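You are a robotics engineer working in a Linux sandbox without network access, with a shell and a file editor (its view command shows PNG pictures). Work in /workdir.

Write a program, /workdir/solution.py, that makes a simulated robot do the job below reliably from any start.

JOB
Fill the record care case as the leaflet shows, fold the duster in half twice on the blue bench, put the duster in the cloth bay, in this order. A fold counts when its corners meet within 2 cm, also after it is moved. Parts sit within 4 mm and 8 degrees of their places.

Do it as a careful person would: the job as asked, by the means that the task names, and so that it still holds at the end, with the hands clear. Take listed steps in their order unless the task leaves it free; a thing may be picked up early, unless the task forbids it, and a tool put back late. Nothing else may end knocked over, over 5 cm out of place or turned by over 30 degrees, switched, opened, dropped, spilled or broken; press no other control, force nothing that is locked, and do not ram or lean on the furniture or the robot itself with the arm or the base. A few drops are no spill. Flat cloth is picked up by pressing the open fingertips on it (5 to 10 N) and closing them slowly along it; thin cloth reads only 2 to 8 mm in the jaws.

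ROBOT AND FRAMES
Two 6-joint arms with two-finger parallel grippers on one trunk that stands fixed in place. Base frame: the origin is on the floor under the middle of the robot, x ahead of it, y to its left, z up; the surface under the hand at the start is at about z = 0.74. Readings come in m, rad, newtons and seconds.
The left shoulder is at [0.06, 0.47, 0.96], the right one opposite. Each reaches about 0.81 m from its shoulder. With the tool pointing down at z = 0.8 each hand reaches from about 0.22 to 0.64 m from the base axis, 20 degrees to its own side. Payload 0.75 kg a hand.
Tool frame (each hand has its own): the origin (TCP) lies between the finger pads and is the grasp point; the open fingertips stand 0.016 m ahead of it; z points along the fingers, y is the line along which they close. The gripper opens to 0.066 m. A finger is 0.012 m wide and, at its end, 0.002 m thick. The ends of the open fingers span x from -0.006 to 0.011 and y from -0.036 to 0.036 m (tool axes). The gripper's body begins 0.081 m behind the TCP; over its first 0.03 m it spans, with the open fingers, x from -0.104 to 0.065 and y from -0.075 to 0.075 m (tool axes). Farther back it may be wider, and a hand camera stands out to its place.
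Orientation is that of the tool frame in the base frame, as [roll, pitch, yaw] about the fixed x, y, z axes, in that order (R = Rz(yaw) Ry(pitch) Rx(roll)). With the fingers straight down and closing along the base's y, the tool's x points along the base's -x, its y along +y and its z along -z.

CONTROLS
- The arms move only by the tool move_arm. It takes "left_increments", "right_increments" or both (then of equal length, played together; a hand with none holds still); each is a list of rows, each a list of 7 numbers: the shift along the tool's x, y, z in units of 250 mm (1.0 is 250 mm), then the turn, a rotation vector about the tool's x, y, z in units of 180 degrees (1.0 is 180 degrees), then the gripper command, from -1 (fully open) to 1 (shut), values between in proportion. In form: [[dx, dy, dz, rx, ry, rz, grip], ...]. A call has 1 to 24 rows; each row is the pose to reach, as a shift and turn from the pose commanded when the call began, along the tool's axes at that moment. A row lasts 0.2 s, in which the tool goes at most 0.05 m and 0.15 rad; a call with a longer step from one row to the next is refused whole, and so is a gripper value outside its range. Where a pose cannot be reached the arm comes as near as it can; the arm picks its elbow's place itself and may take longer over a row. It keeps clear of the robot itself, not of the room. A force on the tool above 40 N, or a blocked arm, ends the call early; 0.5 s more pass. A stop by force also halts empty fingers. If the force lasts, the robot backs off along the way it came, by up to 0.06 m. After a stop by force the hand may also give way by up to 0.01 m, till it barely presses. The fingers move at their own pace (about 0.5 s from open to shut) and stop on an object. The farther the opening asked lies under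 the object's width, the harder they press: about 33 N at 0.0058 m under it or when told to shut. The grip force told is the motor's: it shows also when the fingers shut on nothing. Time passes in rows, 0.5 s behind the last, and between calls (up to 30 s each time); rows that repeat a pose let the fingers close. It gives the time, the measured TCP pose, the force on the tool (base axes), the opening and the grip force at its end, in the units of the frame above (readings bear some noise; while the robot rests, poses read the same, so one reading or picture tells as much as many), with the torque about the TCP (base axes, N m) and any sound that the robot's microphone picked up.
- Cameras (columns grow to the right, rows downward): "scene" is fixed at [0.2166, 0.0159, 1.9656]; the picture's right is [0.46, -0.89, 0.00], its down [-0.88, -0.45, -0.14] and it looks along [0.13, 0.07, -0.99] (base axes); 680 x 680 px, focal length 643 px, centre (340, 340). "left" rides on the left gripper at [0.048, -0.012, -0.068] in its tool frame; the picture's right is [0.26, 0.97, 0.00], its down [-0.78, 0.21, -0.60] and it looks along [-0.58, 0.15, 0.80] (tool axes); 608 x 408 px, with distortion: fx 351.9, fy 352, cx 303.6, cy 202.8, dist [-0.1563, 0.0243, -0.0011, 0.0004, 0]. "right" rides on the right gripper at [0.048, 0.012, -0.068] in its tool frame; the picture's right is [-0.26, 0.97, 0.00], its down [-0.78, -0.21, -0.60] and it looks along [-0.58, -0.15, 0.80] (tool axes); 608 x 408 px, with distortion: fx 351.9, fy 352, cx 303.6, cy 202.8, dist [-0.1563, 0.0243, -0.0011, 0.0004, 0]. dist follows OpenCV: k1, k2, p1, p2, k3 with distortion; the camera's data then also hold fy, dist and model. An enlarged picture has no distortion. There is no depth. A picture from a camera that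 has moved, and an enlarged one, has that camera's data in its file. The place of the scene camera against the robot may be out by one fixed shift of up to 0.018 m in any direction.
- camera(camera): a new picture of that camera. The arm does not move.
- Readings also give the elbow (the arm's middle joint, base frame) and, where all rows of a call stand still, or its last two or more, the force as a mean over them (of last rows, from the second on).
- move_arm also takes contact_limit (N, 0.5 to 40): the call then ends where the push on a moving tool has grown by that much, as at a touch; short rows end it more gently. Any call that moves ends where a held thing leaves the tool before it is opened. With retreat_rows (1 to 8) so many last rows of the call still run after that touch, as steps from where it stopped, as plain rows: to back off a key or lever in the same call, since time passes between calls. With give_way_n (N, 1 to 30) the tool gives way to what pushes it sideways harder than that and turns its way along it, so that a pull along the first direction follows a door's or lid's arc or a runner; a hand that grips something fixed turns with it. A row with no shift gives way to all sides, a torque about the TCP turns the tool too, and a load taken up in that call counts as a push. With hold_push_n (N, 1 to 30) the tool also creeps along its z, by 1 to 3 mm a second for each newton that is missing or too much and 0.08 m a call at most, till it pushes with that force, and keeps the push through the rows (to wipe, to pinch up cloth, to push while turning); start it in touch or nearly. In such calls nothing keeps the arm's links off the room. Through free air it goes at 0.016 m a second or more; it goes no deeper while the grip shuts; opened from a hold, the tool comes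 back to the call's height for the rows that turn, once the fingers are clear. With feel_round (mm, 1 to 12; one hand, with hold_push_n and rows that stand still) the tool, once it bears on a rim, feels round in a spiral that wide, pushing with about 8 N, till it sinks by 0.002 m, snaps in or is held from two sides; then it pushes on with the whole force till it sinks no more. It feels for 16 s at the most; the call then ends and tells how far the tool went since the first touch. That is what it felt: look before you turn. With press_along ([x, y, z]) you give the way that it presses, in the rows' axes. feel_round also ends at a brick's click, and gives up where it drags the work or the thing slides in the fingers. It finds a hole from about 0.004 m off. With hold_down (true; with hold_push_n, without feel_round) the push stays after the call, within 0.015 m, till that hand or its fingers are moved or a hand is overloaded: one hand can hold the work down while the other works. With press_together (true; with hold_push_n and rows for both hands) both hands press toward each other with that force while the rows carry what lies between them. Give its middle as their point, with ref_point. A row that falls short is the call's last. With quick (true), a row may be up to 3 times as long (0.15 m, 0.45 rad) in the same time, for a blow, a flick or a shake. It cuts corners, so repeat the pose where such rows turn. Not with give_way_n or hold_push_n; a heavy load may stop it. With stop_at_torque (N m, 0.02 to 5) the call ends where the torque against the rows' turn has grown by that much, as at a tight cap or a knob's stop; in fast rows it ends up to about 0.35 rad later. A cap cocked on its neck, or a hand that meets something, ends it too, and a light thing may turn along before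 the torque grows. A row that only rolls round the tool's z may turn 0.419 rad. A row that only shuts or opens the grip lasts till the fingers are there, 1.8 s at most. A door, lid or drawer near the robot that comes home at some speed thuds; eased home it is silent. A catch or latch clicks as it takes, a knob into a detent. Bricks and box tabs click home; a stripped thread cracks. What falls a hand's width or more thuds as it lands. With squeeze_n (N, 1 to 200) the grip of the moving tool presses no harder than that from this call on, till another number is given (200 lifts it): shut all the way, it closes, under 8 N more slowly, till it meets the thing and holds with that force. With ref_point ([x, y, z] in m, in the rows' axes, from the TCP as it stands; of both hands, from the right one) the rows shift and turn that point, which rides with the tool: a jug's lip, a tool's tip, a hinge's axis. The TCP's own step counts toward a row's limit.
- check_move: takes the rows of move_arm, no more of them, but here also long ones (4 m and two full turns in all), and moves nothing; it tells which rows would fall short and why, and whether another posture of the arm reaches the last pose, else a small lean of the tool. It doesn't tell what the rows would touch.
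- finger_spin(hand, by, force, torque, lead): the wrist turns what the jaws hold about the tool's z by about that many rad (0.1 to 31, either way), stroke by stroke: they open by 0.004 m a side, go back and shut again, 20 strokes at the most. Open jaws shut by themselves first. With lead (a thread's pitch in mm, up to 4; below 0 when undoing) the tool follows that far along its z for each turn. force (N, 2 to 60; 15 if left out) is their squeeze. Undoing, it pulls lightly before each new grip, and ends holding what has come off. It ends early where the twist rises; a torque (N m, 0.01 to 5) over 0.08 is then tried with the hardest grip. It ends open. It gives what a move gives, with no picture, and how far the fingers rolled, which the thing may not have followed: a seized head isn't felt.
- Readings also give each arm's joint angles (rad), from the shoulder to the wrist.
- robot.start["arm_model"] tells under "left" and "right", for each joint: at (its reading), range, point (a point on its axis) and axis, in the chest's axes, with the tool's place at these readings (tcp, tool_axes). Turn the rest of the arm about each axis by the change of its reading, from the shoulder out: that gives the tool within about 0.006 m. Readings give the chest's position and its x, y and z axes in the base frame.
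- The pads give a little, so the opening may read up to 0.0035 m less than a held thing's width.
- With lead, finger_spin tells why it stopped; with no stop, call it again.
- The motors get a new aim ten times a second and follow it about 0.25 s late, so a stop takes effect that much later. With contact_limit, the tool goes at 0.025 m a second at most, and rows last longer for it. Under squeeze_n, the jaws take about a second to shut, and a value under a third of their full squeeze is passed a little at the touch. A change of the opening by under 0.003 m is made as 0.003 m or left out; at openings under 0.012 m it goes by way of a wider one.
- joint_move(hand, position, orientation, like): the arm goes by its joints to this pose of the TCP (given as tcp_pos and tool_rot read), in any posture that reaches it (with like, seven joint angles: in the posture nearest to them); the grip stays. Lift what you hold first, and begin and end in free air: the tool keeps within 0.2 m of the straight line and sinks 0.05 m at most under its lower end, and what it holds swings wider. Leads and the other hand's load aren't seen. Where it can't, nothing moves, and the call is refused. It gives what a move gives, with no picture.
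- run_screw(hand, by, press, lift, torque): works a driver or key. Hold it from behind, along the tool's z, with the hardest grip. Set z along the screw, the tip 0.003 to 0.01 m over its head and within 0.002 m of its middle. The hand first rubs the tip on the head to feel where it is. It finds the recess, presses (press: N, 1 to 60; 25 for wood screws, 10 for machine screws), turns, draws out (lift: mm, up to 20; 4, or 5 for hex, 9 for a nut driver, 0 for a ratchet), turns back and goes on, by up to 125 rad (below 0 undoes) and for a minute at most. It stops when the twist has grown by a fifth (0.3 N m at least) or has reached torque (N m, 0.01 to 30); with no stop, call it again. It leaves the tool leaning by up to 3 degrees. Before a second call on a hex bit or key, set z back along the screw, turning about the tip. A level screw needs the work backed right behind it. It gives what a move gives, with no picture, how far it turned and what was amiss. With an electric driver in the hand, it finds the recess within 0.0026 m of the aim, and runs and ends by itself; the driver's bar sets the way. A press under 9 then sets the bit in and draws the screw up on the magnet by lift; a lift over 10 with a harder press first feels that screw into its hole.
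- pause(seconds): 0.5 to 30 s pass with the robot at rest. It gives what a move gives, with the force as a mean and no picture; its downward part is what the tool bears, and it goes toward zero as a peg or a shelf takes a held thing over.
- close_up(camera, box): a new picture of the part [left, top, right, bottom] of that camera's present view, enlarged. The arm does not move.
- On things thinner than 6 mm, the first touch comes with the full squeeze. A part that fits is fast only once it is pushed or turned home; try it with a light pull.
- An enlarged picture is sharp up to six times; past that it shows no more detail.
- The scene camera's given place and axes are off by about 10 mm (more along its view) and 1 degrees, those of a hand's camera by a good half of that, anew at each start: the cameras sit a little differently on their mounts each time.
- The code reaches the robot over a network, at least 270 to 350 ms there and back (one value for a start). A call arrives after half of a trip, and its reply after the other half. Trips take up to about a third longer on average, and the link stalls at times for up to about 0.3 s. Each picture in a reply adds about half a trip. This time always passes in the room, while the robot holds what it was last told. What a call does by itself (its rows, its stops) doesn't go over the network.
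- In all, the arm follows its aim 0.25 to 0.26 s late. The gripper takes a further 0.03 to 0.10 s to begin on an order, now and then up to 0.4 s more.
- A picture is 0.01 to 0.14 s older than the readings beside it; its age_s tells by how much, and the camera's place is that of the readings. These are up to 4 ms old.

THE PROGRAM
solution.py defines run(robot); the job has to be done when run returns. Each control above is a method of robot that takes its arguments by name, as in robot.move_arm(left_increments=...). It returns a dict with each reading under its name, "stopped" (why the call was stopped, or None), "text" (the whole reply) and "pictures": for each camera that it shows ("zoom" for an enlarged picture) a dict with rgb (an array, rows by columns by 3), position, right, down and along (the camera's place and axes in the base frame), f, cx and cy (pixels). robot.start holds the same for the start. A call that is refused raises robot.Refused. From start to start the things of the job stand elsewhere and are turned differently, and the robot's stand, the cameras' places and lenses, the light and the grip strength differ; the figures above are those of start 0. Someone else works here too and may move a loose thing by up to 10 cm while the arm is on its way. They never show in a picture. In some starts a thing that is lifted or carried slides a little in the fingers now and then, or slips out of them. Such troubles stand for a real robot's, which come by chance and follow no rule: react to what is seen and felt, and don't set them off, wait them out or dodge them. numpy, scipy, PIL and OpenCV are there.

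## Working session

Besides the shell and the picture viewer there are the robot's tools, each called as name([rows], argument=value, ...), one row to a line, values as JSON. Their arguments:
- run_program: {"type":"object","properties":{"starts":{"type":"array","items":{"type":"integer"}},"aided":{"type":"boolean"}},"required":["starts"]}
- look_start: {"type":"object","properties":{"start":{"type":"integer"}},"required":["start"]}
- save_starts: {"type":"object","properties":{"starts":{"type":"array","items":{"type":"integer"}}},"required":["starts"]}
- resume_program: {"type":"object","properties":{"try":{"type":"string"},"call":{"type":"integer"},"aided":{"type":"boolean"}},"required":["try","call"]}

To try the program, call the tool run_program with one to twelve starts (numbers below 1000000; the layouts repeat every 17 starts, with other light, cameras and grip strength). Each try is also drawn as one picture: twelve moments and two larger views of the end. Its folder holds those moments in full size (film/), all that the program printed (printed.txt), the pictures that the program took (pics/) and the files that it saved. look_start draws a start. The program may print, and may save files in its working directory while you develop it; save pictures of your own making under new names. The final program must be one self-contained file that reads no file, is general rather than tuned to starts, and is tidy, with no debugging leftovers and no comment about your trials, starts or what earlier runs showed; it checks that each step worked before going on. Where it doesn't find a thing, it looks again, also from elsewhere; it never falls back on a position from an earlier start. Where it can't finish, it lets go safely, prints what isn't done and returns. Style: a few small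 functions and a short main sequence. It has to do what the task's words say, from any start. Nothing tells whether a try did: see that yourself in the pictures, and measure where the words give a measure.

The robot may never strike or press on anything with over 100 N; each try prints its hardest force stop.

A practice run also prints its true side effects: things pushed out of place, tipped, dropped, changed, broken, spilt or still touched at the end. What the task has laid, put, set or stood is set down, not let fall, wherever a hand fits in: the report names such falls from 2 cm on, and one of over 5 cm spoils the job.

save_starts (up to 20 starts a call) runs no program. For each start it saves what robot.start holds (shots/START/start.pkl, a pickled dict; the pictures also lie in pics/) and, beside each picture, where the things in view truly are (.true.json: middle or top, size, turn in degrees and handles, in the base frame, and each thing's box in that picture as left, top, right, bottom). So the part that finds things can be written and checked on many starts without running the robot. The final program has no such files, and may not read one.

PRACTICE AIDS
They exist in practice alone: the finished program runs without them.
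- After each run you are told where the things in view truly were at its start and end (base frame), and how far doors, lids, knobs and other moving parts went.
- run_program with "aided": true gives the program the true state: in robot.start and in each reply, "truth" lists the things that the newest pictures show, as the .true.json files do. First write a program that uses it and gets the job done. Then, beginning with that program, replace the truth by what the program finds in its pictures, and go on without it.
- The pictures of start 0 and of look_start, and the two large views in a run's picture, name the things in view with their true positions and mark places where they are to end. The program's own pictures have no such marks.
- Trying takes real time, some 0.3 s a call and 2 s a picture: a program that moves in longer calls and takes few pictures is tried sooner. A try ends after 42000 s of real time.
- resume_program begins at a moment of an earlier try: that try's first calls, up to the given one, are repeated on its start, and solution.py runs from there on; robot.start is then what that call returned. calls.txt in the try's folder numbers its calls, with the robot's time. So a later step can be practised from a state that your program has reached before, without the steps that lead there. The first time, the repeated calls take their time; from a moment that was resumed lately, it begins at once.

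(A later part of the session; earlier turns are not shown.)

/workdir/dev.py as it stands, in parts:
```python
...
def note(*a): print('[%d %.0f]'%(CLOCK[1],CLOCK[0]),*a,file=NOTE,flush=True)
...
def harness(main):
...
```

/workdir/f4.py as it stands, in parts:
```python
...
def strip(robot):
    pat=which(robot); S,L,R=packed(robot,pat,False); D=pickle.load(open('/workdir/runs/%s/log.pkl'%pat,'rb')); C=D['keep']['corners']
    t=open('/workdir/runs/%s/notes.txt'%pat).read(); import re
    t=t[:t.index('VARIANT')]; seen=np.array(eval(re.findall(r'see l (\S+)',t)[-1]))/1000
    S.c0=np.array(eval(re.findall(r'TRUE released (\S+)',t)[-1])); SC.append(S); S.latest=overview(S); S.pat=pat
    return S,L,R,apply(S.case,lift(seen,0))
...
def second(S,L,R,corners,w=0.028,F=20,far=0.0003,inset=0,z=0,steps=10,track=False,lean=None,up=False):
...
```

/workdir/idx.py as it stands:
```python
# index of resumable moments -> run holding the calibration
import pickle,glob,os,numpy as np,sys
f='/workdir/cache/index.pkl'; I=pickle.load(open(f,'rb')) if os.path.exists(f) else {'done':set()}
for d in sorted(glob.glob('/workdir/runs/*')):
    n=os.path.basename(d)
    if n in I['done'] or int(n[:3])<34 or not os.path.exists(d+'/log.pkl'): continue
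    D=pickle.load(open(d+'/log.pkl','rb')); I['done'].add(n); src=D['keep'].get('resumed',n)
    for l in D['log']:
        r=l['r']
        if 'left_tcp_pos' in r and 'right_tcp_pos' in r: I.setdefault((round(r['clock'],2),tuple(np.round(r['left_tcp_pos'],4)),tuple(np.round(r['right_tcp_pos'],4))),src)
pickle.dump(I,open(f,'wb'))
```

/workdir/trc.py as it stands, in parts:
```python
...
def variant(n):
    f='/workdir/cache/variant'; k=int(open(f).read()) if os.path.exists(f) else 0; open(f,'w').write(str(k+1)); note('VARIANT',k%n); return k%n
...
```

```bash
cd /workdir && cat e76.py e76s.py co.py e86.py sv.py trc.py f4.py; cat tw.py; cat build.sh
```

```text
def brief(S,label,*arms):
    S.robot.camera(camera='scene'); c=apply(inv(S.case),truth_corners(S.robot,S))[:,:2]
    for a in arms: a.look()
    note('PEEK',label,[(a.side[0],mm(a.opening).item(),round(a.force[2].item())) for a in arms],'far',mi(c[0]),mi(c[3]-c[0]),'near',mi(c[1]),mi(c[2]-c[1]),thing(S.robot,'duster')['top_z'])
N=[0]
def _sj(r,aims,o):
    if N[0]==1 and len(o)==2 and abs(o[0]-TWO_LAYERS[0].openings[0]+0.0165)<1e-6: brief(SC[-1],'held',*aims)
wrap('set_jaws',_sj)
def _ruck(S,t,o,p):
    N[0]+=1; TWO_LAYERS[1]=TWO_LAYERS[1]._replace(**VARIANTS[variant(len(VARIANTS))]); ruck(S,t,o,p); brief(S,'wave',*t)
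def _pinch2(S,t,o,p): pinch_wave(S,t,o,p); brief(S,'shut',*t)
ONE_LAYER[0]=ONE_LAYER[0]._replace(action=pinch); TWO_LAYERS[:]=TWO_LAYERS[0]._replace(action=_ruck),TWO_LAYERS[1]._replace(action=_pinch2)
VARIANTS=[{}]

def _f(r,*a):
    if N[0]: raise Unfinished('enough')
wrap('fold',_f)

def peek(S,label,*arms):
    for a in arms: a.look()
    S.robot.camera(camera='scene'); note('PEEK',label,[(a.side[0],mm(a.opening).item(),round(a.force[2].item())) for a in arms],*tips(S,*arms),mi(apply(inv(S.case),truth_corners(S.robot,S))[:,:2]))
def cloth_only(robot):
    arms=[Arm(robot,'left'),Arm(robot,'right')]
    S=get_ready(robot,arms); KEEP['case']=S.case
    for a in arms: KEEP[a.side]=a.errors; KEEP[a.side+'_bench']=a.bench
    v=S.zoom(apply(S.case,(0.15,0,0)),0.38); S.find_leaflet(v); S.find_parts(v,PARTS)
    return S,arms
def main(robot):
    S,arms=cloth_only(robot)
    with suppress(Unfinished): fold_twice(S,arms)
run=harness(main)

def side_look(S,L,point,label=''):
    L.grip=OPEN; T=tool(point+(0,0.045,0.018),-QUARTER_TURN,0.6)@pose(-PAD); travel(S,L,T); v=L.look()
    p=v.project(point+(0,0,0.008)); w=0.045*352/np.linalg.norm(point-v.T[:3,3])*1.15
    box=np.clip(np.r_[p-(w,w*0.67),p+(w,w*0.67)],0,[608,408,608,408]).round().astype(int).tolist(); S.robot.close_up(camera='left',box=box); note('SIDE',label,box)
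def main(robot):
    S,L,R,corners=strip(robot); park(S,R)
    c=truth_corners(robot,S); side_look(S,L,np.r_[c[:2,:2].mean(0),BENCH])
run=harness(main)
# sv.py cols width RUN... : the side views
import sys,re
from tools import *
def pic(d,n):
    D=load(d); ns=[l['n'] for l in D['log'] if l['call'] in ('camera','close_up')]
    fs=sorted([f for f in glob.glob(d+'/pics/*.png') if not os.path.basename(f).startswith('000')],key=lambda f:int(os.path.basename(f).split('_')[0]))
    return cv2.imread(fs[ns.index(n)-len(ns)])[...,::-1]
if __name__=='__main__':
  ims=[];lab=[]; W=int(sys.argv[2])
  for d in sum([rd(p) for p in sys.argv[3:]],[]):
    for n,l in re.findall(r"\[(\d+) \d+\] SIDE (\w*)",open(d+'/notes.txt').read()):
        im=pic(d,int(n)); im=np.clip(255*(im/np.quantile(im,0.99))**0.8,0,255).astype(np.uint8); h=im.shape[0]; im=im[h//8:h-h//8]
        ims.append(cv2.resize(im,(W,W//2),interpolation=cv2.INTER_AREA)); lab.append(d.split('/')[-1].replace('start','')+l)
  mont(ims,int(sys.argv[1]),'v/a.png',labels=lab,scale=1)

# tracing wrappers for the cloth
def mm(v): return (np.asarray(v)*1000).round(1)
def mi(v): return str((np.asarray(v)*1000).round().astype(int).tolist()).replace(' ','')
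def wrap(name,after=None,before=None,owner=None):
    f=getattr(owner,name) if owner else globals()[name]
    def g(*a,**k):
        if before: before(*a,**k)
        r=f(*a,**k)
        if after: after(r,*a,**k)
        return r
    if owner: setattr(owner,name,g)
    else: globals()[name]=g
def truth_corners(robot,S): return apply(room(robot,S),np.array(thing(robot,'duster')['own_corners']))
def tcorners(S,label='',half=0.26,at=(0.02,0.26,0)):
    robot=S.robot; v=S.zoom(apply(S.case,at),half)
    if not robot.truth: return
    t=thing(robot,'duster'); c=truth_corners(robot,S); KEEP.setdefault('corners',{})[v.n]=c
    d=np.linalg.norm(c[:,None]-c,axis=-1)*1000
    note('TRUE',label,mi(apply(inv(S.case),c)),'d',d[np.triu_indices(4,1)].round().astype(int),'top',t['top_z']); return c
def variant(n):
    f='/workdir/cache/variant'; k=int(open(f).read()) if os.path.exists(f) else 0; open(f,'w').write(str(k+1)); note('VARIANT',k%n); return k%n
def packed(robot,pat,jump=True):
    S,L,R=resumed(robot,pat); S.places={p:S.pocket(p) for p in PARTS}; S.leaflet=None; S.duster=None
    if jump:
        L.jump(L.place(L.parking)); R.jump(R.place(R.parking)); S.find_leaflet(S.zoom(apply(S.case,(0.15,0,0)),0.38))
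    return S,L,R
def _sd(r,S,a):
    extra=''
    if S.robot.truth:
        c=truth_corners(S.robot,S); d=np.linalg.norm(c[:,None,:2]-r[:,:2],axis=-1); extra='off '+mi(c[:,:2]-r[d.argmin(1),:2])
    note('see',a.side[0],mi(apply(inv(S.case),r)[:,:2]),'spans',mi(spans(r)),extra)
wrap('see_duster',_sd)
wrap('release',lambda r,S,arms: tcorners(S,'released'))
wrap('pinch',lambda r,S,t,*k,**o: note('pinched',[(a.side[0],mm(a.opening).item()) for a in t]))
wrap('press',lambda r,S,t,o,p: note('pressed',[(a.side[0],mi(present_touch(a,0)[:3]-t[a][:3]),'roll',round(a.T[2,1],3),'lean',present_touch(a,0)[4].round(2).item(),a.force[2].round().item()) for a in t]))
wrap('slide',before=lambda S,t,g: note('slide',[mi(apply(inv(S.case),s[:3])) for s in t.values()],'->',mi(apply(inv(S.case),g[:3])),g[3].round(2)))
wrap('in_bay',lambda r,S,a: (tcorners(S,'END',0.16,(0,0.06,0)),note('IN_BAY',r)))
wrap('release',before=lambda S,arms: sys.exc_info()[1] and note('RETRY cloth',repr(sys.exc_info()[1])[:100],[a.opening for a in arms]))
def which(robot):
    """the run whose log holds the moment that is resumed"""
    import glob
    I=pickle.load(open('/workdir/cache/index.pkl','rb')); I.pop('done'); r=robot.start
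    K=np.array([np.r_[k[0]/1000,k[1],k[2]] for k in I]); return list(I.values())[np.linalg.norm(K-np.r_[r['clock']/1000,r['left_tcp_pos'],r['right_tcp_pos']],axis=1).argmin()]
def tips(S,*arms): return [mi(apply(inv(S.case),present_touch(a,0)[:3])) for a in arms]
SC=[]
wrap('fold_twice',before=lambda S,arms: (SC.append(S),note('PACKED')))
wrap('duster_moved',lambda r,S: r and note('MOVED'))
wrap('give_up',before=lambda a: a.side=='left' and note(traceback.format_exc()))
def _carry(r,routes,*a):
    S=SC and SC[-1]
    if S and S.robot.truth and len(routes)==2 and min(a.T[2,3] for a in routes)>BENCH+0.1:
        S.robot.camera(camera='scene'); note('LIFTED',*tips(S,*routes),mi(apply(inv(S.case),truth_corners(S.robot,S))))
wrap('carry',_carry)
wrap('corner_tip',lambda r,S,a,g,i: note('tip',mi(r-g)))
def _pj(r,S,t,*k,**o): [S.robot.close_up(camera=a.side,box=[200,0,500,225]) for a in t]
wrap('pinch',_pj)
# stage-2 experiments, resumed at the wave or before it
def strip(robot):
    pat=which(robot); S,L,R=packed(robot,pat,False); D=pickle.load(open('/workdir/runs/%s/log.pkl'%pat,'rb')); C=D['keep']['corners']
    t=open('/workdir/runs/%s/notes.txt'%pat).read(); import re
    t=t[:t.index('VARIANT')]; seen=np.array(eval(re.findall(r'see l (\S+)',t)[-1]))/1000
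    S.c0=np.array(eval(re.findall(r'TRUE released (\S+)',t)[-1])); SC.append(S); S.latest=overview(S); S.pat=pat
    return S,L,R,apply(S.case,lift(seen,0))
def state(S,L,R,label):
    L.look(); c=apply(inv(S.case),truth_corners(S.robot,S))*1000; d=(c-S.c0)[:,0]; t=present_touch(L,1.57)
    note('ST %s o %.1f/%.1f top %.0f+%.0f bot %.0f+%.0f h%.0f tip x %.1f z %.1f F %.0f'%(label,R.opening*1000,L.opening*1000,-d[0],d[1],-d[3],d[2],thing(S.robot,'duster')['top_z']*1000-740,apply(inv(S.case),t[:3])[0]*1000-S.c0[:,0].mean(),(t[2]-BENCH)*1000,L.force[2]))
def crest(L,touch,far):
    view,frame,cell=L.look(),flat(*touch[:4]),0.00025
    outs,asides=np.arange(0,0.016,cell),np.arange(-0.011,0.011,cell)
    points=apply(frame,lift(grid(outs,asides),0.018)).reshape(len(outs),len(asides),3)
    juts=cell*(view.tints(view.project(points))[...,1]<-0.45).sum(0)
    a=np.average(asides,weights=np.maximum(juts-juts.max()+0.001,0))
    return np.r_[apply(frame,(max(juts.max()-0.011,-0.003),a-far,0)),touch[3:]]
def hang(S,L,R):
    carry({a:[present_touch(a,1.57)+(0,0,0.15,0,0,0)] for a in (R,L)}); L.look(); S.robot.camera(camera='scene')
    c=truth_corners(S.robot,S)*1000; h={a:present_touch(a,1.57)[:3]*1000 for a in (L,R)}
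    u=unit(h[L]-h[R]); s=(c-h[R])@u; d=np.linalg.norm(c-h[R]-s[:,None]*u,axis=1); P=np.c_[s,d]
    note('HANG',str(P.round().astype(int).tolist()).replace(' ',''),'spread %d'%np.linalg.norm(P[:,None]-P,axis=-1).max(),'o %.1f/%.1f'%(R.opening*1000,L.opening*1000))
duster_moved=lambda S: False
def second(S,L,R,corners,w=0.028,F=20,far=0.0003,inset=0,z=0,steps=10,track=False,lean=None,up=False):
    t=line_ends(S,L,R,corners,SECOND_FOLD,TWO_LAYERS[1]); t[L]=crest(L,t[L],far)+(0,-inset,z,0,0,0); W=np.array([0.028,w])
    if lean is not None: t[L][4]=lean
    state(S,L,R,'wave'); aims=press(S,t,W,(22,F)); state(S,L,R,'down')
    for k in np.r_[1:steps+1,steps]:
        set_jaws(aims,W*(1-k/steps))
        if track: state(S,L,R,str(k))
    if not track: state(S,L,R,'shut')
    carry({a:[present_touch(a,1.57)+(0,0,0.01,0,0,0)] for a in t},0.004); state(S,L,R,'END')
    if up: hang(S,L,R)
# tw.py RUN... : one line for each two-stage trial
import sys,glob,re,numpy as np
for r in sys.argv[1:]:
  rows=[]
  for d in sorted(glob.glob('runs/%s_*'%r)):
    t=open(d+'/notes.txt').read(); v=re.findall(r'VARIANT (\d+)',t)
    if not v: print(d,'no trial'); continue
    T=re.findall(r'TRUE released (\S+) d \[(.*?)\] top (\S+)',t); before=t[:t.index('VARIANT')]; s=np.array(eval(re.findall(r'TRUE released (\S+)',before)[-1])); L=s[0,0]-s[1,0]
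    out='V%s %s skew %d'%(v[-1],d.split('start')[1],round((s[3,0]-s[0,0]+s[2,0]-s[1,0])/2))
    for lab,arms,f,fo,n,no,top in re.findall(r'PEEK (\w+) (\[.*?\]) far (\S+) (\S+) near (\S+) (\S+) (\S+)',t):
        f,fo,n,no=map(eval,(f,fo,n,no))
        out+=' | %s %d+%d (%d,%d) h%d'%(lab[0],s[0,0]-f[0],n[0]-s[1,0],fo[0],no[0],round(float(top)*1000-740))
        if lab=='shut': out+=' '+'/'.join(str(a[1]) for a in eval(arms))
    rows.append(out+' => %d top %d%s'%(max(map(int,T[-1][1].split())),round(float(T[-1][2])*1000-740),' RETRY' if 'RETRY' in t else ''))
  print('\n'.join(sorted(rows)))
#!/bin/bash
# build.sh [experiment.py] : src -> solution.py (with the harness if an experiment is named)
cd /workdir; python3 idx.py; cat src/*.py > core.py
if [ -n "$1" ]; then cat core.py dev.py "$@" > solution.py; else cp core.py solution.py; fi
python3 -m py_compile solution.py
```

```bash
cd /workdir && cat src/30_arm.py src/70_main.py
```

```text
# ---------------------------------------------------------------- the arms

UPPER, FORE, HAND, CRANK = np.hypot(0.05955, 0.3), 0.3, 0.1997, np.arctan2(0.05955, 0.3)
OPEN = 0.066
SAFE = BENCH + 0.16
GIVE = np.array([0, 3.7, 3, 6, 10, 0]) / 1000  # of the joints, in rad for a newton metre
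ERROR_SIGMA = np.repeat([0.015, 0.05, 0.02, 0.02, 0.004, 0.007], 3)


def forward(q):
    """Tool pose from the shoulder for six joint angles."""
    upper = pose(turn=(0, 0, q[0])) @ pose(turn=(0, q[1] + CRANK, 0)) @ pose((0, 0, UPPER), (0, q[2] - CRANK, 0))
    return upper @ pose((0, 0, FORE), (0, 0, q[3])) @ pose(turn=(0, q[4], 0)) @ pose((0, 0, HAND), (0, 0, q[5]))


def backward(T):
    """Joint angles for a tool pose from the shoulder; the elbow stays a little bent where it is out of reach."""
    wrist = T[:3, 3] - HAND * T[:3, 2]
    bend = np.arccos(np.clip((wrist @ wrist - UPPER ** 2 - FORE ** 2) / (2 * UPPER * FORE), -1, 0.96))
    waist = np.arctan2(wrist[1], wrist[0])
    lean = np.arctan2(np.hypot(*wrist[:2]), wrist[2]) - np.arctan2(FORE * np.sin(bend), UPPER + FORE * np.cos(bend))
    M = (pose(turn=(0, 0, waist)) @ pose(turn=(0, lean + bend, 0))).T @ T
    return np.array([waist, lean - CRANK, bend + CRANK, np.arctan2(M[1, 2], M[0, 2]),
                     np.arccos(np.clip(M[2, 2], -1, 1)), np.arctan2(M[2, 1], -M[2, 0])])


def moments(q, load):
    """Torque on the shoulder from the arm and its load, and on the elbow and the wrist from the load alone."""
    elbow = UPPER * np.sin(q[1] + CRANK)
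    wrist, reach = elbow + FORE * np.sin(q[1] + q[2]), np.hypot(*forward(q)[:2, 3])
    return np.array([0, 8 * elbow + 7.9 * wrist + (3.4 + load) * reach, load * (reach - elbow), 0, load * (reach - wrist), 0])


def friction_lead(q, direction, load):
    """How far the joints' aim has to lie from q to hold them there (direction 0) or to move them on (+-1)."""
    torque = moments(q, load)
    band = (3, 12.5, 7.5, 1.5, 4.5, 2.5) + torque * (0, 1.2, 0.5, 0, 2, 0)
    return band * direction / 1000 - GIVE * torque - (0, 0, 0.005, 0, 0, 0)


def sweep(start, end, pace=1.0):
    """A path on which all joints turn evenly."""
    count = int(np.abs((end - start) / (0.07, 0.1, 0.13, 0.12, 0.12, 0.12)).max() / pace) + 1
    return [start + (end - start) * (k + 1) / count for k in range(count)]


def finger_corners(opening, side):
    """Corners of the wedge that holds one finger, in the tool frame."""
    tip = grid((-0.006, 0.011), (0, 0.003), (0.016,))
    root = grid((-0.031, 0.035), (0, 0.032), (-0.052,))
    return (np.vstack([tip, root]) + (0, opening / 2, 0)) * (1, side, 1)


class Arm:
    """One arm, moved and read in the room frame."""

    def __init__(self, robot, side):
        self.robot, self.side = robot, side
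        self.shoulder = pose(np.add(robot.start["arm_model"][side]["point"][1], robot.start["chest position"]))
        self.errors = np.zeros(18)  # joint offsets, then shift and turn of the arm's foot and of its camera
        self.trim = np.zeros(6)  # what the joints need on top of their lead, as learnt at the present spot
        self.bench = None  # the bench's colour in its camera
        self.grip, self.load = OPEN, 0.0
        self.read(robot.start)
        self.aim, self.parking = self.told, self.q
        self.mount = inv(self.told) @ View(robot.start["pictures"][side]).told  # its camera in the tool frame, as told

    def read(self, reply):
        turn = Rotation.from_euler("xyz", reply[self.side + "_tool_rot"]).as_rotvec()
        self.told = pose(reply[self.side + "_tcp_pos"], turn)
        self.opening = reply[self.side + "_opening"]
        self.force = np.array(reply[self.side + "_force"])

    @property
    def q(self):
        return backward(inv(self.shoulder) @ self.told)

    @property
    def T(self):
        return self.place(self.q)

    @property
    def foot(self):
        """The shoulder's place in the room frame."""
        return self.shoulder @ pose(self.errors[6:9], self.errors[9:12])

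    def place(self, q):
        return self.foot @ forward(q + self.errors[:6])

    def joints(self, T):
        return backward(inv(self.foot) @ T) - self.errors[:6]

    def reaches(self, T):
        q = self.joints(T)
        return abs(q[0]) < 1.5 and -0.6 < q[1] < 1.19 and 0.55 < q[2] < 2.65 and abs(q[3]) < 1.7 and 0.3 < q[4] < 2.1 and abs(q[5]) < 2.9

    def eye(self, told):
        """True pose of the hand camera from the pose told with a picture."""
        q = backward(inv(self.shoulder) @ told @ inv(self.mount))
        return self.place(q) @ pose(self.errors[12:15], self.errors[15:]) @ self.mount

    def look(self):
        view = View(self.robot.camera(camera=self.side)["pictures"][self.side])
        self.told = view.told @ inv(self.mount)
        view.T, view.bench = self.eye(view.told), view.bench if self.bench is None else self.bench
        for side in (-1, 1):
            corners = finger_corners(self.opening, side)
            share = np.linspace(0, 1, 8)[:, None, None, None]
            points = (corners[:4, None] * (1 - share) + corners[None, 4:] * share).reshape(-1, 3)
            pixels = view.project(apply(self.T, points)).astype(np.int32)
            cv2.fillConvexPoly(view.hidden, cv2.convexHull(pixels), 1)
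        return view

    def jump(self, T):
        """Go through free air by the robot's own planning, which also sets the aim anew."""
        self.aim = self.shoulder @ forward(self.joints(T))
        angles = Rotation.from_matrix(self.aim[:3, :3]).as_euler("xyz")
        check([self], self.robot.joint_move(hand=self.side, position=self.aim[:3, 3].tolist(), orientation=angles.tolist()))

    def row(self, aim):
        return [*(twist(inv(self.aim) @ aim) / np.repeat([0.25, np.pi], 3)).tolist(), float(1 - 2 * self.grip / OPEN)]

    def lead(self, q, direction):
        return q + friction_lead(q, direction, self.load) + self.trim

    def leads(self, path, rest):
        """Joint aims that lead each joint along a path against its friction; at rest the lead is taken off."""
        steps = np.diff([self.q] + path, axis=0)
        steps += 0.3 * (path[-1] - self.q) * (len(path) < 9)
        aims = [self.lead(q, np.clip(step / 0.0008, -1, 1)) for q, step in zip(path, steps)]
        return aims + [aims[-1]] * 2 + [self.lead(path[-1], 0)] if rest else aims

    def follow(self, path, rest=True):
        play({self: self.leads(path, rest)})

    def line(self, start, goal, step):
        gap = twist(inv(start) @ goal)
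        count = int(max(np.linalg.norm(gap[:3]) / step, np.linalg.norm(gap[3:]) / 0.11)) + 1
        return [self.joints(blend(start, goal, (k + 1) / count)) for k in range(count)]

    def move(self, *goals, step=0.03, rest=True):
        """Go straight from pose to pose."""
        self.follow([q for leg in zip((self.T, *goals), goals) for q in self.line(*leg, step)], rest)

    def lower(self, start, goal, step=0.002):
        """Come from start to goal in one steady move, as small corrections stick and jump; gives what it is off."""
        self.follow(self.line(self.T, start, 0.008) + self.line(start, goal, step))
        return (self.T - goal)[:3, 3]

    def settle(self, start, goal, tolerance, tries=3):
        """Come down like that through free air, learning the joints' friction, till it ends near enough."""
        for _ in range(tries):
            off = self.lower(start, goal, 0.003)
            self.trim = self.trim + np.clip(0.6 * (self.joints(goal) - self.q), -0.006, 0.006)
            if np.linalg.norm(off * (1, 1, 0.6)) < tolerance:
                return

    def swing(self, goal):
        """Go to a pose high above the bench by turning all joints evenly."""
        self.follow(sweep(self.q, self.joints(goal)))

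    def swing_aside(self):
        self.swing(self.place(self.parking))
        self.jump(self.place(self.parking))

    def stay(self, grips, **options):
        """Keep the aim while the jaws go through these openings."""
        self.grip = grips[-1]
        rows = [[0.0] * 6 + [float(1 - 2 * grip / OPEN)] for grip in grips]
        check([self], self.robot.move_arm(**{self.side + "_increments": rows}, **options))


def check(arms, reply):
    """Take the readings of a call. One that ended early leaves the arms resting where they got to."""
    for arm in arms:
        arm.read(reply)
    if reply["stopped"] or "out of reach" in reply["text"]:
        for arm in arms:
            arm.aim = arm.shoulder @ forward(arm.lead(arm.q, 0))
        raise Retry(reply["stopped"] or "out of reach")


def play(aims):
    """Play each arm's list of joint aims as rows, all in step."""
    rows = {arm: [arm.aim] for arm in aims}
    for angles in zip(*aims.values()):
        legs = {arm: (rows[arm][-1], arm.shoulder @ forward(q)) for arm, q in zip(aims, angles)}
        steps = np.array([twist(inv(start) @ end) for start, end in legs.values()]).reshape(-1, 2, 3)
        count = int((np.linalg.norm(steps, axis=-1) / (0.047, 0.14)).max()) + 1
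        for arm, leg in legs.items():
            rows[arm] += [blend(*leg, (k + 1) / count) for k in range(count)]
    for first in range(1, max(map(len, rows.values()), default=0), 24):
        batch = {arm: poses[first:first + 24] for arm, poses in rows.items()}
        check(batch, arm.robot.move_arm(**{arm.side + "_increments": [arm.row(T) for T in batch[arm]] for arm in batch}))
        for arm in batch:
            arm.aim = batch[arm][-1]


def parkings(arm, eye):
    """Joint angles that keep the hand close by the robot's side, those first that hide least of the bench from this eye."""
    out, shoulder = np.sign(arm.shoulder[1, 3]), arm.shoulder[:3, 3]
    rays = unit(lift(grid(np.arange(0.28, 0.72, 0.02), np.arange(-0.55, 0.45, 0.02)), BENCH) - eye)

    def hiding(q):
        T = arm.place(q)
        elbow = shoulder + apply(pose(turn=(0, 0, q[0])) @ pose(turn=(0, q[1] + CRANK, 0)), (0, 0, UPPER))
        joints = [shoulder, elbow, apply(T, (0, 0, -HAND)), T[:3, 3]]
        links = np.linspace(joints[:-1], joints[1:], 8).reshape(-1, 3)
        return np.mean(np.linalg.norm(np.cross(rays[:, None], links - eye), axis=-1).min(1) < 0.055) + 0.02 * abs(q[0])

    return sorted([arm.joints(tool(shoulder + (ahead, 0.2 * out, 0.04), 0)) for ahead in np.linspace(0.2, -0.3, 5)], key=hiding)


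def viewpoints(arm, case, count):
    """Poses from which the hand camera sees the case, as unlike in their joint angles as can be."""
    mount, options = arm.mount[:3, 3], []
    middle, sight = apply(case, (0, -0.07, FOAM)), unit(np.array([-0.42, mount[1], 0.9]))
    for yaw, tilt, roll in product(np.radians(np.arange(-120, 121, 10)), np.arange(-0.45, 0.7, 0.18), (-0.35, 0, 0.35)):
        turned = tool((0, 0, 0), yaw, tilt) @ pose(turn=roll * sight)
        for distance in np.arange(0.22, 0.8, 0.06):
            T = pose(middle - apply(turned, mount + distance * sight)) @ turned
            if 0.25 < T[0, 3] < middle[0] + 0.1 and SAFE < T[2, 3] < SAFE + 0.2 and arm.reaches(T) and arm.joints(T)[4] < 1.9:
                options.append((distance + 0.1 * abs(tilt + 0.2), T))
    if len(options) < count:
        raise Unfinished("the %s hand has no view of the case" % arm.side)
    options.sort(key=lambda option: option[0])
    poses = [T for cost, T in options if cost < options[0][0] + 0.18]
    angles, chosen = np.array([arm.joints(T) for T in poses]) * (2, 3, 2, 1.5, 1.5, 0.6), [0]
    while len(chosen) < count:
        chosen.append(np.linalg.norm(angles[:, None] - angles[chosen], axis=-1).min(1).argmax())
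    order = [chosen.pop(0)]
    while chosen:
        order.append(chosen.pop(np.linalg.norm(angles[chosen] - angles[order[-1]], axis=1).argmin()))
    return [poses[k] for k in order]


def solve_errors(arm, case, sightings):
    """Set the arm's errors to those that best explain how its camera saw the case."""
    def misfit(errors):
        arm.errors = errors
        gaps = [root @ twist(inv(arm.eye(told) @ seen) @ case) for told, seen, root in sightings]
        return np.r_[np.ravel(gaps), errors / ERROR_SIGMA]

    arm.errors = least_squares(misfit, arm.errors, loss="soft_l1", f_scale=3, x_scale=ERROR_SIGMA, max_nfev=12).x


def sight_case(view, guess):
    """The case as the camera sees it, with the weight of that sighting; None if it is not found."""
    seen, share, information = fit_case(view, guess)
    if share < 0.7:
        return None
    spread = np.linalg.inv(information + np.eye(6)) + np.diag(np.repeat([1.5e-4, 4e-4], 3) ** 2)
    return view.told, inv(view.T) @ seen, np.linalg.cholesky(np.linalg.inv(spread)).T


def calibrate(arm, case, count=8):
    """Find the arm's errors from pictures of the case."""
    views, sightings, mounts = [], [], []
    for T in viewpoints(arm, case, count):
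        with suppress(Retry):
            arm.swing(T)
        told = arm.told
        views.append(arm.look())
        mounts.append(twist(inv(told) @ views[-1].told))
        guess = case if len(sightings) > 2 else match_case(views[-1], case[:2, 3], 0.09, heading(case) + np.arange(-0.2, 0.21, 0.05))
        sightings += filter(None, [sight_case(views[-1], guess)])
        if sightings:
            solve_errors(arm, case, sightings)
    arm.mount = pose(*np.median(mounts, axis=0).reshape(2, 3))
    for view in views:
        view.T = arm.eye(view.told)
    sightings = list(filter(None, [sight_case(view, case) for view in views]))
    if len(sightings) < 5:
        raise Unfinished("the %s hand's camera did not find the case" % arm.side)
    solve_errors(arm, case, sightings)
    arm.bench = np.median([view.bench for view in views], axis=0)


# ---------------------------------------------------------------- the job

def get_ready(robot, arms):
    """Clear the fixed camera's view, find the case, and calibrate both arms on it."""
    eye = robot.start["pictures"]["scene"]["position"]
    for postures in zip(*[parkings(arm, eye) for arm in arms]):
        for arm, q in zip(arms, postures):
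            arm.parking = q
            persist(arm.swing_aside)
        with suppress(Unfinished):
            scene = Scene(robot)
            break
    else:
        raise Unfinished("the case was not found")
    for arm in arms:
        calibrate(arm, scene.case)
        persist(arm.swing_aside)
    return scene


def give_up(arm):
    """Set down what the hand holds, let go and lift the hand clear."""
    def rows(heights):
        return {arm.side + "_increments": [arm.row(raised(arm.aim, height)) for height in heights]}

    with suppress(arm.robot.Refused):
        if arm.grip == 0:
            arm.robot.move_arm(**rows(np.linspace(-0.01, -0.24, 24)), contact_limit=15)
            arm.grip = min(arm.opening + 2 * EASE + 0.004, OPEN)
            arm.robot.move_arm(**rows([0, 0, 0]))
        if arm.T[2, 3] < SAFE:
            arm.robot.move_arm(**rows(np.linspace(0.01, 0.12, 12)))


def run(robot):
    arms = [Arm(robot, "left"), Arm(robot, "right")]
    steps = {"fill the case": pack, "fold the duster twice": fold_twice, "put the duster in its bay": stow}
    try:
        scene = get_ready(robot, arms)
        for name, step in list(steps.items()):
            step(scene, arms)
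            del steps[name]
    except (Unfinished, Retry, robot.Refused) as trouble:
        for arm in arms:
            give_up(arm)
        print("Stopped: %s. Not done: %s." % (trouble, "; ".join(steps)))
```

```bash
cd /workdir && python3 tw.py 179 176 175 | cut -c1-330; python3 sv.py 2 600 180 181 182 183
```

```text
V0 2041 skew 2 | h 10+11 (3,1) h17 | w 8+9 (2,0) h19 | s 17+20 (4,-2) h25 3.4/1.7 | w -5+27 (3,0) h21 | s 0+40 (4,-3) h26 2.5/2.1 | w -27+50 (0,-2) h20 | s -22+70 (1,-11) h27 2.7/2.1 => 296 top 10 RETRY
V0 2042 skew -2 | h 9+9 (-2,-3) h16 | w 9+7 (-1,-3) h18 | s 20+15 (-1,-2) h24 2.2/4.1 => 39 top 18
V0 2043 skew -2 | h 9+13 (-2,-3) h18 | w 8+12 (-2,-2) h18 | s 14+20 (-1,-3) h23 2.6/4.8 => 7 top 22
V0 2044 skew -2 | h 11+9 (-1,-2) h18 | w 11+7 (0,-1) h19 | s 18+17 (-1,-2) h29 2.9/3.1 => 9 top 19
V0 2045 skew -2 | h 7+11 (-1,-2) h18 | w 7+10 (-2,-2) h19 | s 15+19 (-1,-2) h25 2.3/4.6 => 4 top 26
V0 2047 skew -1 | h 6+12 (-1,-2) h17 | w 6+12 (0,-2) h20 | s 13+21 (0,-1) h22 3.4/4.2 => 4 top 16 RETRY
V0 220 skew -3 | h 9+9 (-2,-3) h15 | w 11+9 (-1,-3) h19 | s 19+22 (0,-4) h28 1.9/2.9 => 7 top 20
V0 222 skew 1 | h 10+11 (2,0) h18 | w 8+11 (1,0) h19 | s 17+22 (2,-1) h25 3.6/3.2 => 4 top 19
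V0 223 skew 0 | h 12+9 (3,0) h17 | w 10+8 (3,0) h19 | s 17+23 (2,-5) h30 2.0/2.0 | w -3+29 (2,-4) h21 | s -1+35 (5,-6) h27 2.4/1.7 | w -29+51 (-1,-3) h19 | s -23+63 (0,-7) h31 3.7/2.4 => 100 top 26 RETRY
V0 225 skew 0 | h 10+12 (1,0) h17 | w 9+11 (1,0) h19 | s 17+20 (0,-2) h24 2.6/3.8 => 4 top 19
V0 226 skew -1 | h 10+11 (-1,-2) h19 | w 10+10 (0,-2) h21 | s 17+17 (-1,-2) h29 2.2/4.6 => 2 top 27 RETRY
V0 229 skew -1 | h 7+12 (-1,-2) h16 | w 8+12 (-1,-2) h20 | s 15+22 (0,-2) h26 4.0/3.6 => 6 top 22 RETRY
V0 157 skew 1 | h 8+10 (2,1) h16 | w 9+10 (2,0) h21 | s 17+18 (1,0) h25 2.3/3.5 => 7 top 10
V0 1871 skew 1 | h 7+11 (1,0) h18 | w 8+10 (2,1) h20 | s 17+19 (2,0) h27 2.3/3.1 => 5 top 13
V0 1905 skew 0 | h 8+11 (2,0) h18 | w 9+9 (2,0) h18 | s 17+21 (2,-1) h27 2.1/2.4 => 9 top 14
V0 1942 skew 1 | h 10+11 (1,0) h18 | w 9+10 (1,0) h20 | s 14+23 (1,-1) h23 3.6/3.2 => 4 top 11
V0 2012 skew -1 | h 6+13 (-1,-2) h14 | w 7+13 (-1,-2) h20 | s 12+25 (-1,-3) h24 2.2/2.8 => 5 top 19
V0 2014 skew -2 | h 8+12 (-1,-3) h17 | w 8+11 (-1,-2) h20 | s 15+23 (0,-2) h29 3.4/3.0 => 3 top 11
V1 1840 skew 0 | w 10+9 (2,-1) h20 | s 19+22 (2,-2) h28 3.6/2.4 => 6 top 17
V1 1854 skew 2 | w 8+10 (3,2) h20 | s 14+21 (2,0) h27 2.4/3.0 => 6 top 16
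V1 1861 skew 0 | w 7+14 (0,-1) h21 | s 11+27 (0,-2) h24 3.2/3.1 => 4 top 10
V1 1908 skew 0 | w 10+8 (1,-1) h20 | s 18+20 (1,-3) h27 3.2/2.3 => 4 top 12
V1 1927 skew 1 | w 8+8 (2,0) h19 | s 20+16 (1,0) h22 1.8/3.2 => 7 top 18 RETRY
V1 2013 skew -4 | w 8+9 (-4,-5) h20 | s 16+20 (-2,-5) h23 2.1/2.0 => 104 top 43
V0 1905 skew 0 | h 10+14 (2,-3) h17 | w 10+12 (3,-3) h21 | s 17+21 (2,-2) h25 2.4/3.2 => 3 top 12
V0 1990 skew 0 | h 7+12 (0,-2) h17 | w 7+11 (0,-2) h19 | s 16+22 (1,-3) h22 2.4/3.0 => 6 top 12
V0 1991 skew -4 | h 8+10 (-3,-5) h17 | w 9+9 (-3,-5) h19 | s 17+19 (-1,-5) h24 2.2/2.9 => 4 top 13
V0 1993 skew -1 | h 8+9 (-1,-2) h17 | w 8+10 (-1,-2) h20 | s 15+20 (0,-2) h23 2.6/3.6 => 4 top 10
V0 2007 skew -1 | h 8+11 (0,-2) h18 | w 8+11 (0,-2) h20 | s 17+20 (0,-1) h24 2.4/3.5 => 3 top 12
V0 2010 skew -2 | h 8+11 (-1,-2) h18 | w 8+10 (-1,-2) h19 | s 15+21 (-1,-3) h24 2.0/3.1 => 5 top 12
V1 1962 skew -4 | h 9+13 (-4,-4) h18 | w 8+10 (-4,-3) h18 | s 16+19 (-1,-4) h24 2.5/3.1 => 3 top 11
V1 1980 skew 0 | h 7+12 (-1,-1) h19 | w 7+11 (-1,-2) h18 | s 15+21 (0,-2) h26 3.4/3.4 => 4 top 11
V1 1995 skew -3 | h 7+12 (-2,-3) h15 | w 7+11 (-2,-3) h18 | s 12+24 (0,-3) h25 2.5/2.9 => 5 top 10
V1 1996 skew -2 | h 8+10 (-2,-3) h18 | w 8+10 (-2,-3) h20 | s 16+19 (-2,-3) h24 2.4/4.6 => 4 top 10
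V1 1997 skew -2 | h 10+11 (0,-2) h19 | w 9+10 (-1,-3) h20 | s 16+20 (0,-2) h25 2.0/2.7 => 4 top 14
V1 2008 skew -2 | h 8+11 (-2,-2) h14 | w 10+11 (-1,-2) h20 | s 16+21 (-1,-3) h25 2.2/3.2 => 6 top 18
```

View /workdir/v/a.png

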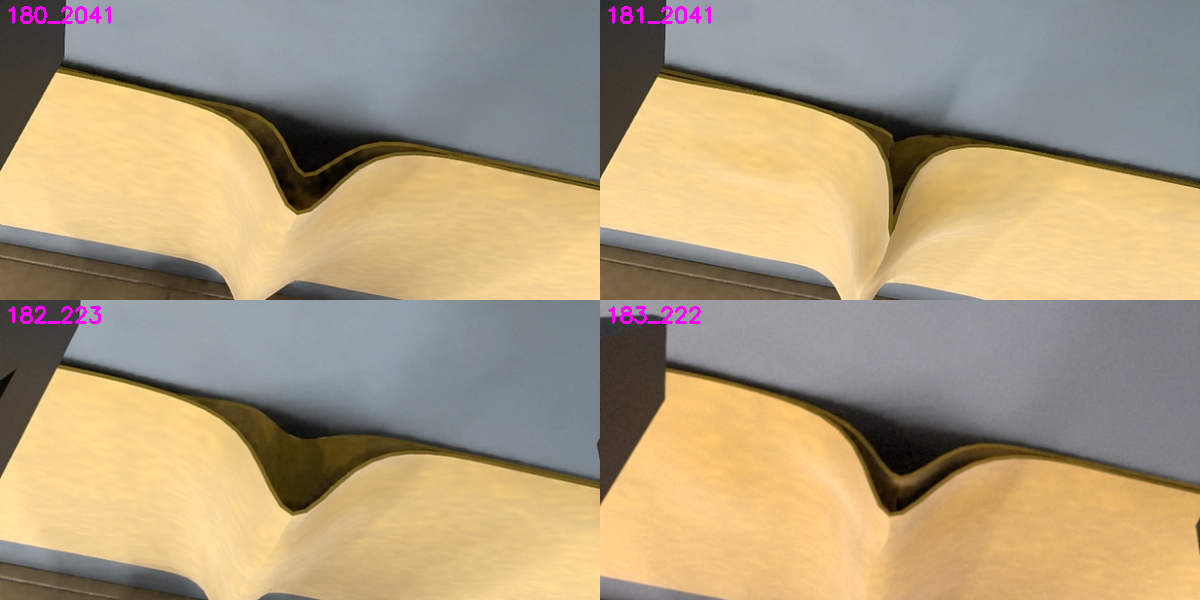

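```bash
cd /workdir && cat > e87.py <<'E'
V=[dict(),dict(w=0.060,F=27),dict(inset=0.017),dict(w=0.024,F=27)]
def main(robot):
    S,L,R,corners=strip(robot); k=variant(1000)//2%len(V); note('V',V[k])
    second(S,L,R,corners,**dict(dict(steps=1,up=True),**V[k]))
run=harness(main)
E
echo 0 > cache/variant; ./build.sh tr.py trc.py f4.py e87.py
```

```text
(no output)
```

resume_program(try="179_start2041", call=375, aided=true)

```text
start 2041: the program ran to its end; ended at 966 s after 18 calls; force stops 0; side effects: rk cloth is still touched; picture: runs/184_start2041/film.png
truly, at the start (base frame, m): wash bottle middle [0.651, -0.145, 0.788], turned -109.0 degrees; stylus fluid bottle middle [0.596, -0.24, 0.771], turned -86.0 degrees; stylus brush middle [0.539, -0.373, 0.761], turned -102.0 degrees; record weight middle [0.619, -0.073, 0.762], turned -94.0 degrees; single adapter middle [0.542, -0.129, 0.754], turned -108.0 degrees; bubble level middle [0.643, -0.209, 0.753], turned -93.0 degrees; record brush middle [0.581, 0.018, 0.755], turned -45.0 degrees; spare stylus pod middle [0.547, -0.258, 0.756], turned -78.0 degrees; duster middle [0.47, 0.271, 0.742], its own corners [[0.301, 0.39, 0.741], [0.341, 0.115, 0.741], [0.637, 0.146, 0.741], [0.594, 0.438, 0.741]], 98% lying open; blue bench top [0.625, 0.1, 0.74], turned -90.0 degrees; cloth bay top [0.4, -0.071, 0.746], turned -90.0 degrees; record care case middle [0.4, -0.155, 0.755], turned -90.0 degrees
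truly, at the end (base frame, m): wash bottle middle [0.467, -0.2, 0.794], turned -154.0 degrees; stylus fluid bottle middle [0.467, -0.256, 0.777], turned -101.0 degrees; stylus brush middle [0.466, -0.308, 0.767], turned 16.0 degrees; record weight middle [0.401, -0.204, 0.768], turned -108.0 degrees; single adapter middle [0.4, -0.264, 0.76], turned -47.0 degrees; bubble level middle [0.401, -0.313, 0.759], turned 148.0 degrees; record brush middle [0.335, -0.225, 0.761], turned -90.0 degrees; spare stylus pod middle [0.335, -0.308, 0.762], turned -1.0 degrees; duster middle [0.433, 0.136, 0.831], its own corners [[0.436, 0.208, 0.763], [0.411, 0.214, 0.768], [0.406, 0.161, 0.741], [0.438, 0.168, 0.741]], 8% lying open; blue bench top [0.625, 0.1, 0.74], turned -90.0 degrees; cloth bay top [0.4, -0.071, 0.746], turned -90.0 degrees; record care case middle [0.4, -0.155, 0.755], turned -90.0 degrees; leaflet middle [0.796, -0.077, 0.873], turned -91.0 degrees
```

```bash
cd /workdir; cut -c1-200 runs/184_*/notes.txt
```

```text
[3 0] VARIANT 0
[3 0] V {}
[5 0] ST wave o 40.7/37.0 top 8+9 bot 8+8 h19 tip x 2.1 z 30.6 F -1
[8 950] pressed [('r', '[2,3,3]', 'roll', np.float64(0.0), 'lean', 0.63, 19.0), ('l', '[1,-1,2]', 'roll', np.float64(-0.001), 'lean', -0.26, 28.0)]
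[9 950] ST down o 27.7/28.1 top 7+9 bot 7+8 h14 tip x 1.4 z 1.8 F 28
[12 957] ST shut o 3.6/1.7 top 17+19 bot 17+18 h19 tip x 1.3 z 1.7 F 27
[14 960] ST END o 3.2/1.7 top 19+17 bot 17+15 h27 tip x -0.8 z 8.9 F -2
[16 964] LIFTED [34,246,162] [29,359,158] [[35,363,23],[11,369,28],[6,316,1],[38,323,1]]
[18 964] HANG [[121,135],[128,131],[76,160],[82,158]] spread 59 o 3.2/1.7
[18 964] cpu 1.0894910860000002
```

```bash
cd /workdir && cat > e87.py <<'E'
V=[dict(inset=0.011),dict(w=0.060,F=27),dict(inset=0.018),dict(),dict(inset=0.011),dict(inset=0.018)]
def main(robot):
    S,L,R,corners=strip(robot); k=variant(len(V)); note('V',V[k])
    second(S,L,R,corners,**dict(dict(steps=1,up=True),**V[k]))
run=harness(main)
E
echo 0 > cache/variant; ./build.sh tr.py trc.py f4.py e87.py
```

```text
(no output)
```

resume_program(try="179_start2041", call=375, aided=true)

```text
start 2041: the program ran to its end; ended at 966 s after 18 calls; force stops 0; side effects: rk cloth is still touched; picture: runs/185_start2041/film.png
truly, at the start (base frame, m): wash bottle middle [0.651, -0.145, 0.788], turned -109.0 degrees; stylus fluid bottle middle [0.596, -0.24, 0.771], turned -86.0 degrees; stylus brush middle [0.539, -0.373, 0.761], turned -102.0 degrees; record weight middle [0.619, -0.073, 0.762], turned -94.0 degrees; single adapter middle [0.542, -0.129, 0.754], turned -108.0 degrees; bubble level middle [0.643, -0.209, 0.753], turned -93.0 degrees; record brush middle [0.581, 0.018, 0.755], turned -45.0 degrees; spare stylus pod middle [0.547, -0.258, 0.756], turned -78.0 degrees; duster middle [0.47, 0.271, 0.742], its own corners [[0.301, 0.39, 0.741], [0.341, 0.115, 0.741], [0.637, 0.146, 0.741], [0.594, 0.438, 0.741]], 98% lying open; blue bench top [0.625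, 0.1, 0.74], turned -90.0 degrees; cloth bay top [0.4, -0.071, 0.746], turned -90.0 degrees; record care case middle [0.4, -0.155, 0.755], turned -90.0 degrees
truly, at the end (base frame, m): wash bottle middle [0.467, -0.2, 0.794], turned -154.0 degrees; stylus fluid bottle middle [0.467, -0.256, 0.777], turned -101.0 degrees; stylus brush middle [0.466, -0.308, 0.767], turned 16.0 degrees; record weight middle [0.401, -0.204, 0.768], turned -108.0 degrees; single adapter middle [0.4, -0.264, 0.76], turned -47.0 degrees; bubble level middle [0.401, -0.313, 0.759], turned 148.0 degrees; record brush middle [0.335, -0.225, 0.761], turned -90.0 degrees; spare stylus pod middle [0.335, -0.308, 0.762], turned -1.0 degrees; duster middle [0.432, 0.12, 0.817], its own corners [[0.433, 0.215, 0.765], [0.412, 0.216, 0.771], [0.369, 0.101, 0.741], [0.49, 0.096, 0.741]], 14% lying open; blue bench top [0.625, 0.1, 0.74], turned -90.0 degrees; cloth bay top [0.4, -0.071, 0.746], turned -90.0 degrees; record care case middle [0.4, -0.155, 0.755], turned -90.0 degrees; leaflet middle [0.796, -0.077, 0.873], turned -91.0 degrees
```

resume_program(try="179_start2041", call=375, aided=true)

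```text
start 2041: the program ran to its end; ended at 966 s after 18 calls; force stops 0; side effects: rk cloth is still touched; picture: runs/186_start2041/film.png
truly, at the start (base frame, m): wash bottle middle [0.651, -0.145, 0.788], turned -109.0 degrees; stylus fluid bottle middle [0.596, -0.24, 0.771], turned -86.0 degrees; stylus brush middle [0.539, -0.373, 0.761], turned -102.0 degrees; record weight middle [0.619, -0.073, 0.762], turned -94.0 degrees; single adapter middle [0.542, -0.129, 0.754], turned -108.0 degrees; bubble level middle [0.643, -0.209, 0.753], turned -93.0 degrees; record brush middle [0.581, 0.018, 0.755], turned -45.0 degrees; spare stylus pod middle [0.547, -0.258, 0.756], turned -78.0 degrees; duster middle [0.47, 0.271, 0.742], its own corners [[0.301, 0.39, 0.741], [0.341, 0.115, 0.741], [0.637, 0.146, 0.741], [0.594, 0.438, 0.741]], 98% lying open; blue bench top [0.625, 0.1, 0.74], turned -90.0 degrees; cloth bay top [0.4, -0.071, 0.746], turned -90.0 degrees; record care case middle [0.4, -0.155, 0.755], turned -90.0 degrees
truly, at the end (base frame, m): wash bottle middle [0.467, -0.2, 0.794], turned -154.0 degrees; stylus fluid bottle middle [0.467, -0.256, 0.777], turned -101.0 degrees; stylus brush middle [0.466, -0.308, 0.767], turned 16.0 degrees; record weight middle [0.401, -0.204, 0.768], turned -108.0 degrees; single adapter middle [0.4, -0.264, 0.76], turned -47.0 degrees; bubble level middle [0.401, -0.313, 0.759], turned 148.0 degrees; record brush middle [0.335, -0.225, 0.761], turned -90.0 degrees; spare stylus pod middle [0.335, -0.308, 0.762], turned -1.0 degrees; duster middle [0.433, 0.15, 0.844], its own corners [[0.441, 0.229, 0.784], [0.41, 0.227, 0.787], [0.422, 0.228, 0.783], [0.441, 0.217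, 0.771]], 6% lying open; blue bench top [0.625, 0.1, 0.74], turned -90.0 degrees; cloth bay top [0.4, -0.071, 0.746], turned -90.0 degrees; record care case middle [0.4, -0.155, 0.755], turned -90.0 degrees; leaflet middle [0.796, -0.077, 0.873], turned -91.0 degrees
```

resume_program(try="179_start2041", call=375, aided=true)

```text
start 2041: the program ran to its end; ended at 966 s after 18 calls; force stops 0; side effects: rk cloth is still touched; picture: runs/187_start2041/film.png
truly, at the start (base frame, m): wash bottle middle [0.651, -0.145, 0.788], turned -109.0 degrees; stylus fluid bottle middle [0.596, -0.24, 0.771], turned -86.0 degrees; stylus brush middle [0.539, -0.373, 0.761], turned -102.0 degrees; record weight middle [0.619, -0.073, 0.762], turned -94.0 degrees; single adapter middle [0.542, -0.129, 0.754], turned -108.0 degrees; bubble level middle [0.643, -0.209, 0.753], turned -93.0 degrees; record brush middle [0.581, 0.018, 0.755], turned -45.0 degrees; spare stylus pod middle [0.547, -0.258, 0.756], turned -78.0 degrees; duster middle [0.47, 0.271, 0.742], its own corners [[0.301, 0.39, 0.741], [0.341, 0.115, 0.741], [0.637, 0.146, 0.741], [0.594, 0.438, 0.741]], 98% lying open; blue bench top [0.625, 0.1, 0.74], turned -90.0 degrees; cloth bay top [0.4, -0.071, 0.746], turned -90.0 degrees; record care case middle [0.4, -0.155, 0.755], turned -90.0 degrees
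truly, at the end (base frame, m): wash bottle middle [0.467, -0.2, 0.794], turned -154.0 degrees; stylus fluid bottle middle [0.467, -0.256, 0.777], turned -101.0 degrees; stylus brush middle [0.466, -0.308, 0.767], turned 16.0 degrees; record weight middle [0.401, -0.204, 0.768], turned -108.0 degrees; single adapter middle [0.4, -0.264, 0.76], turned -47.0 degrees; bubble level middle [0.401, -0.313, 0.759], turned 148.0 degrees; record brush middle [0.335, -0.225, 0.761], turned -90.0 degrees; spare stylus pod middle [0.335, -0.308, 0.762], turned -1.0 degrees; duster middle [0.429, 0.116, 0.818], its own corners [[0.433, 0.215, 0.764], [0.43, 0.205, 0.765], [0.372, 0.073, 0.741], [0.48, 0.102, 0.741]], 13% lying open; blue bench top [0.625, 0.1, 0.74], turned -90.0 degrees; cloth bay top [0.4, -0.071, 0.746], turned -90.0 degrees; record care case middle [0.4, -0.155, 0.755], turned -90.0 degrees; leaflet middle [0.796, -0.077, 0.873], turned -91.0 degrees
```

```bash
cd /workdir; grep -hE " V |ST shut|ST END|HANG" runs/18[567]_*/notes.txt | cut -c1-200
```

```text
[3 0] V {'inset': 0.011}
[12 957] ST shut o 6.8/2.5 top 18+21 bot 15+17 h17 tip x 2.0 z 2.0 F 29
[14 960] ST END o 1.7/2.1 top 16+19 bot 13+13 h26 tip x -0.1 z 10.5 F -1
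[18 964] HANG [[123,135],[124,130],[11,171],[2,168]] spread 128 o 1.7/2.1
[3 0] V {'w': 0.06, 'F': 27}
[12 957] ST shut o 4.2/8.2 top 31+36 bot 32+36 h28 tip x 1.4 z 1.9 F 33
[14 960] ST END o 3.6/2.7 top 32+35 bot 30+34 h38 tip x 0.7 z 10.6 F -2
[18 964] HANG [[140,117],[139,114],[139,118],[128,130]] spread 19 o 3.6/2.7
[3 0] V {'inset': 0.018}
[12 957] ST shut o 2.1/2.1 top 17+21 bot 14+18 h19 tip x 2.5 z 1.9 F 27
[14 960] ST END o 2.1/2.1 top 16+16 bot 14+12 h26 tip x 0.6 z 9.6 F -2
[18 964] HANG [[127,133],[116,132],[-14,170],[12,164]] spread 145 o 2.1/2.1
```

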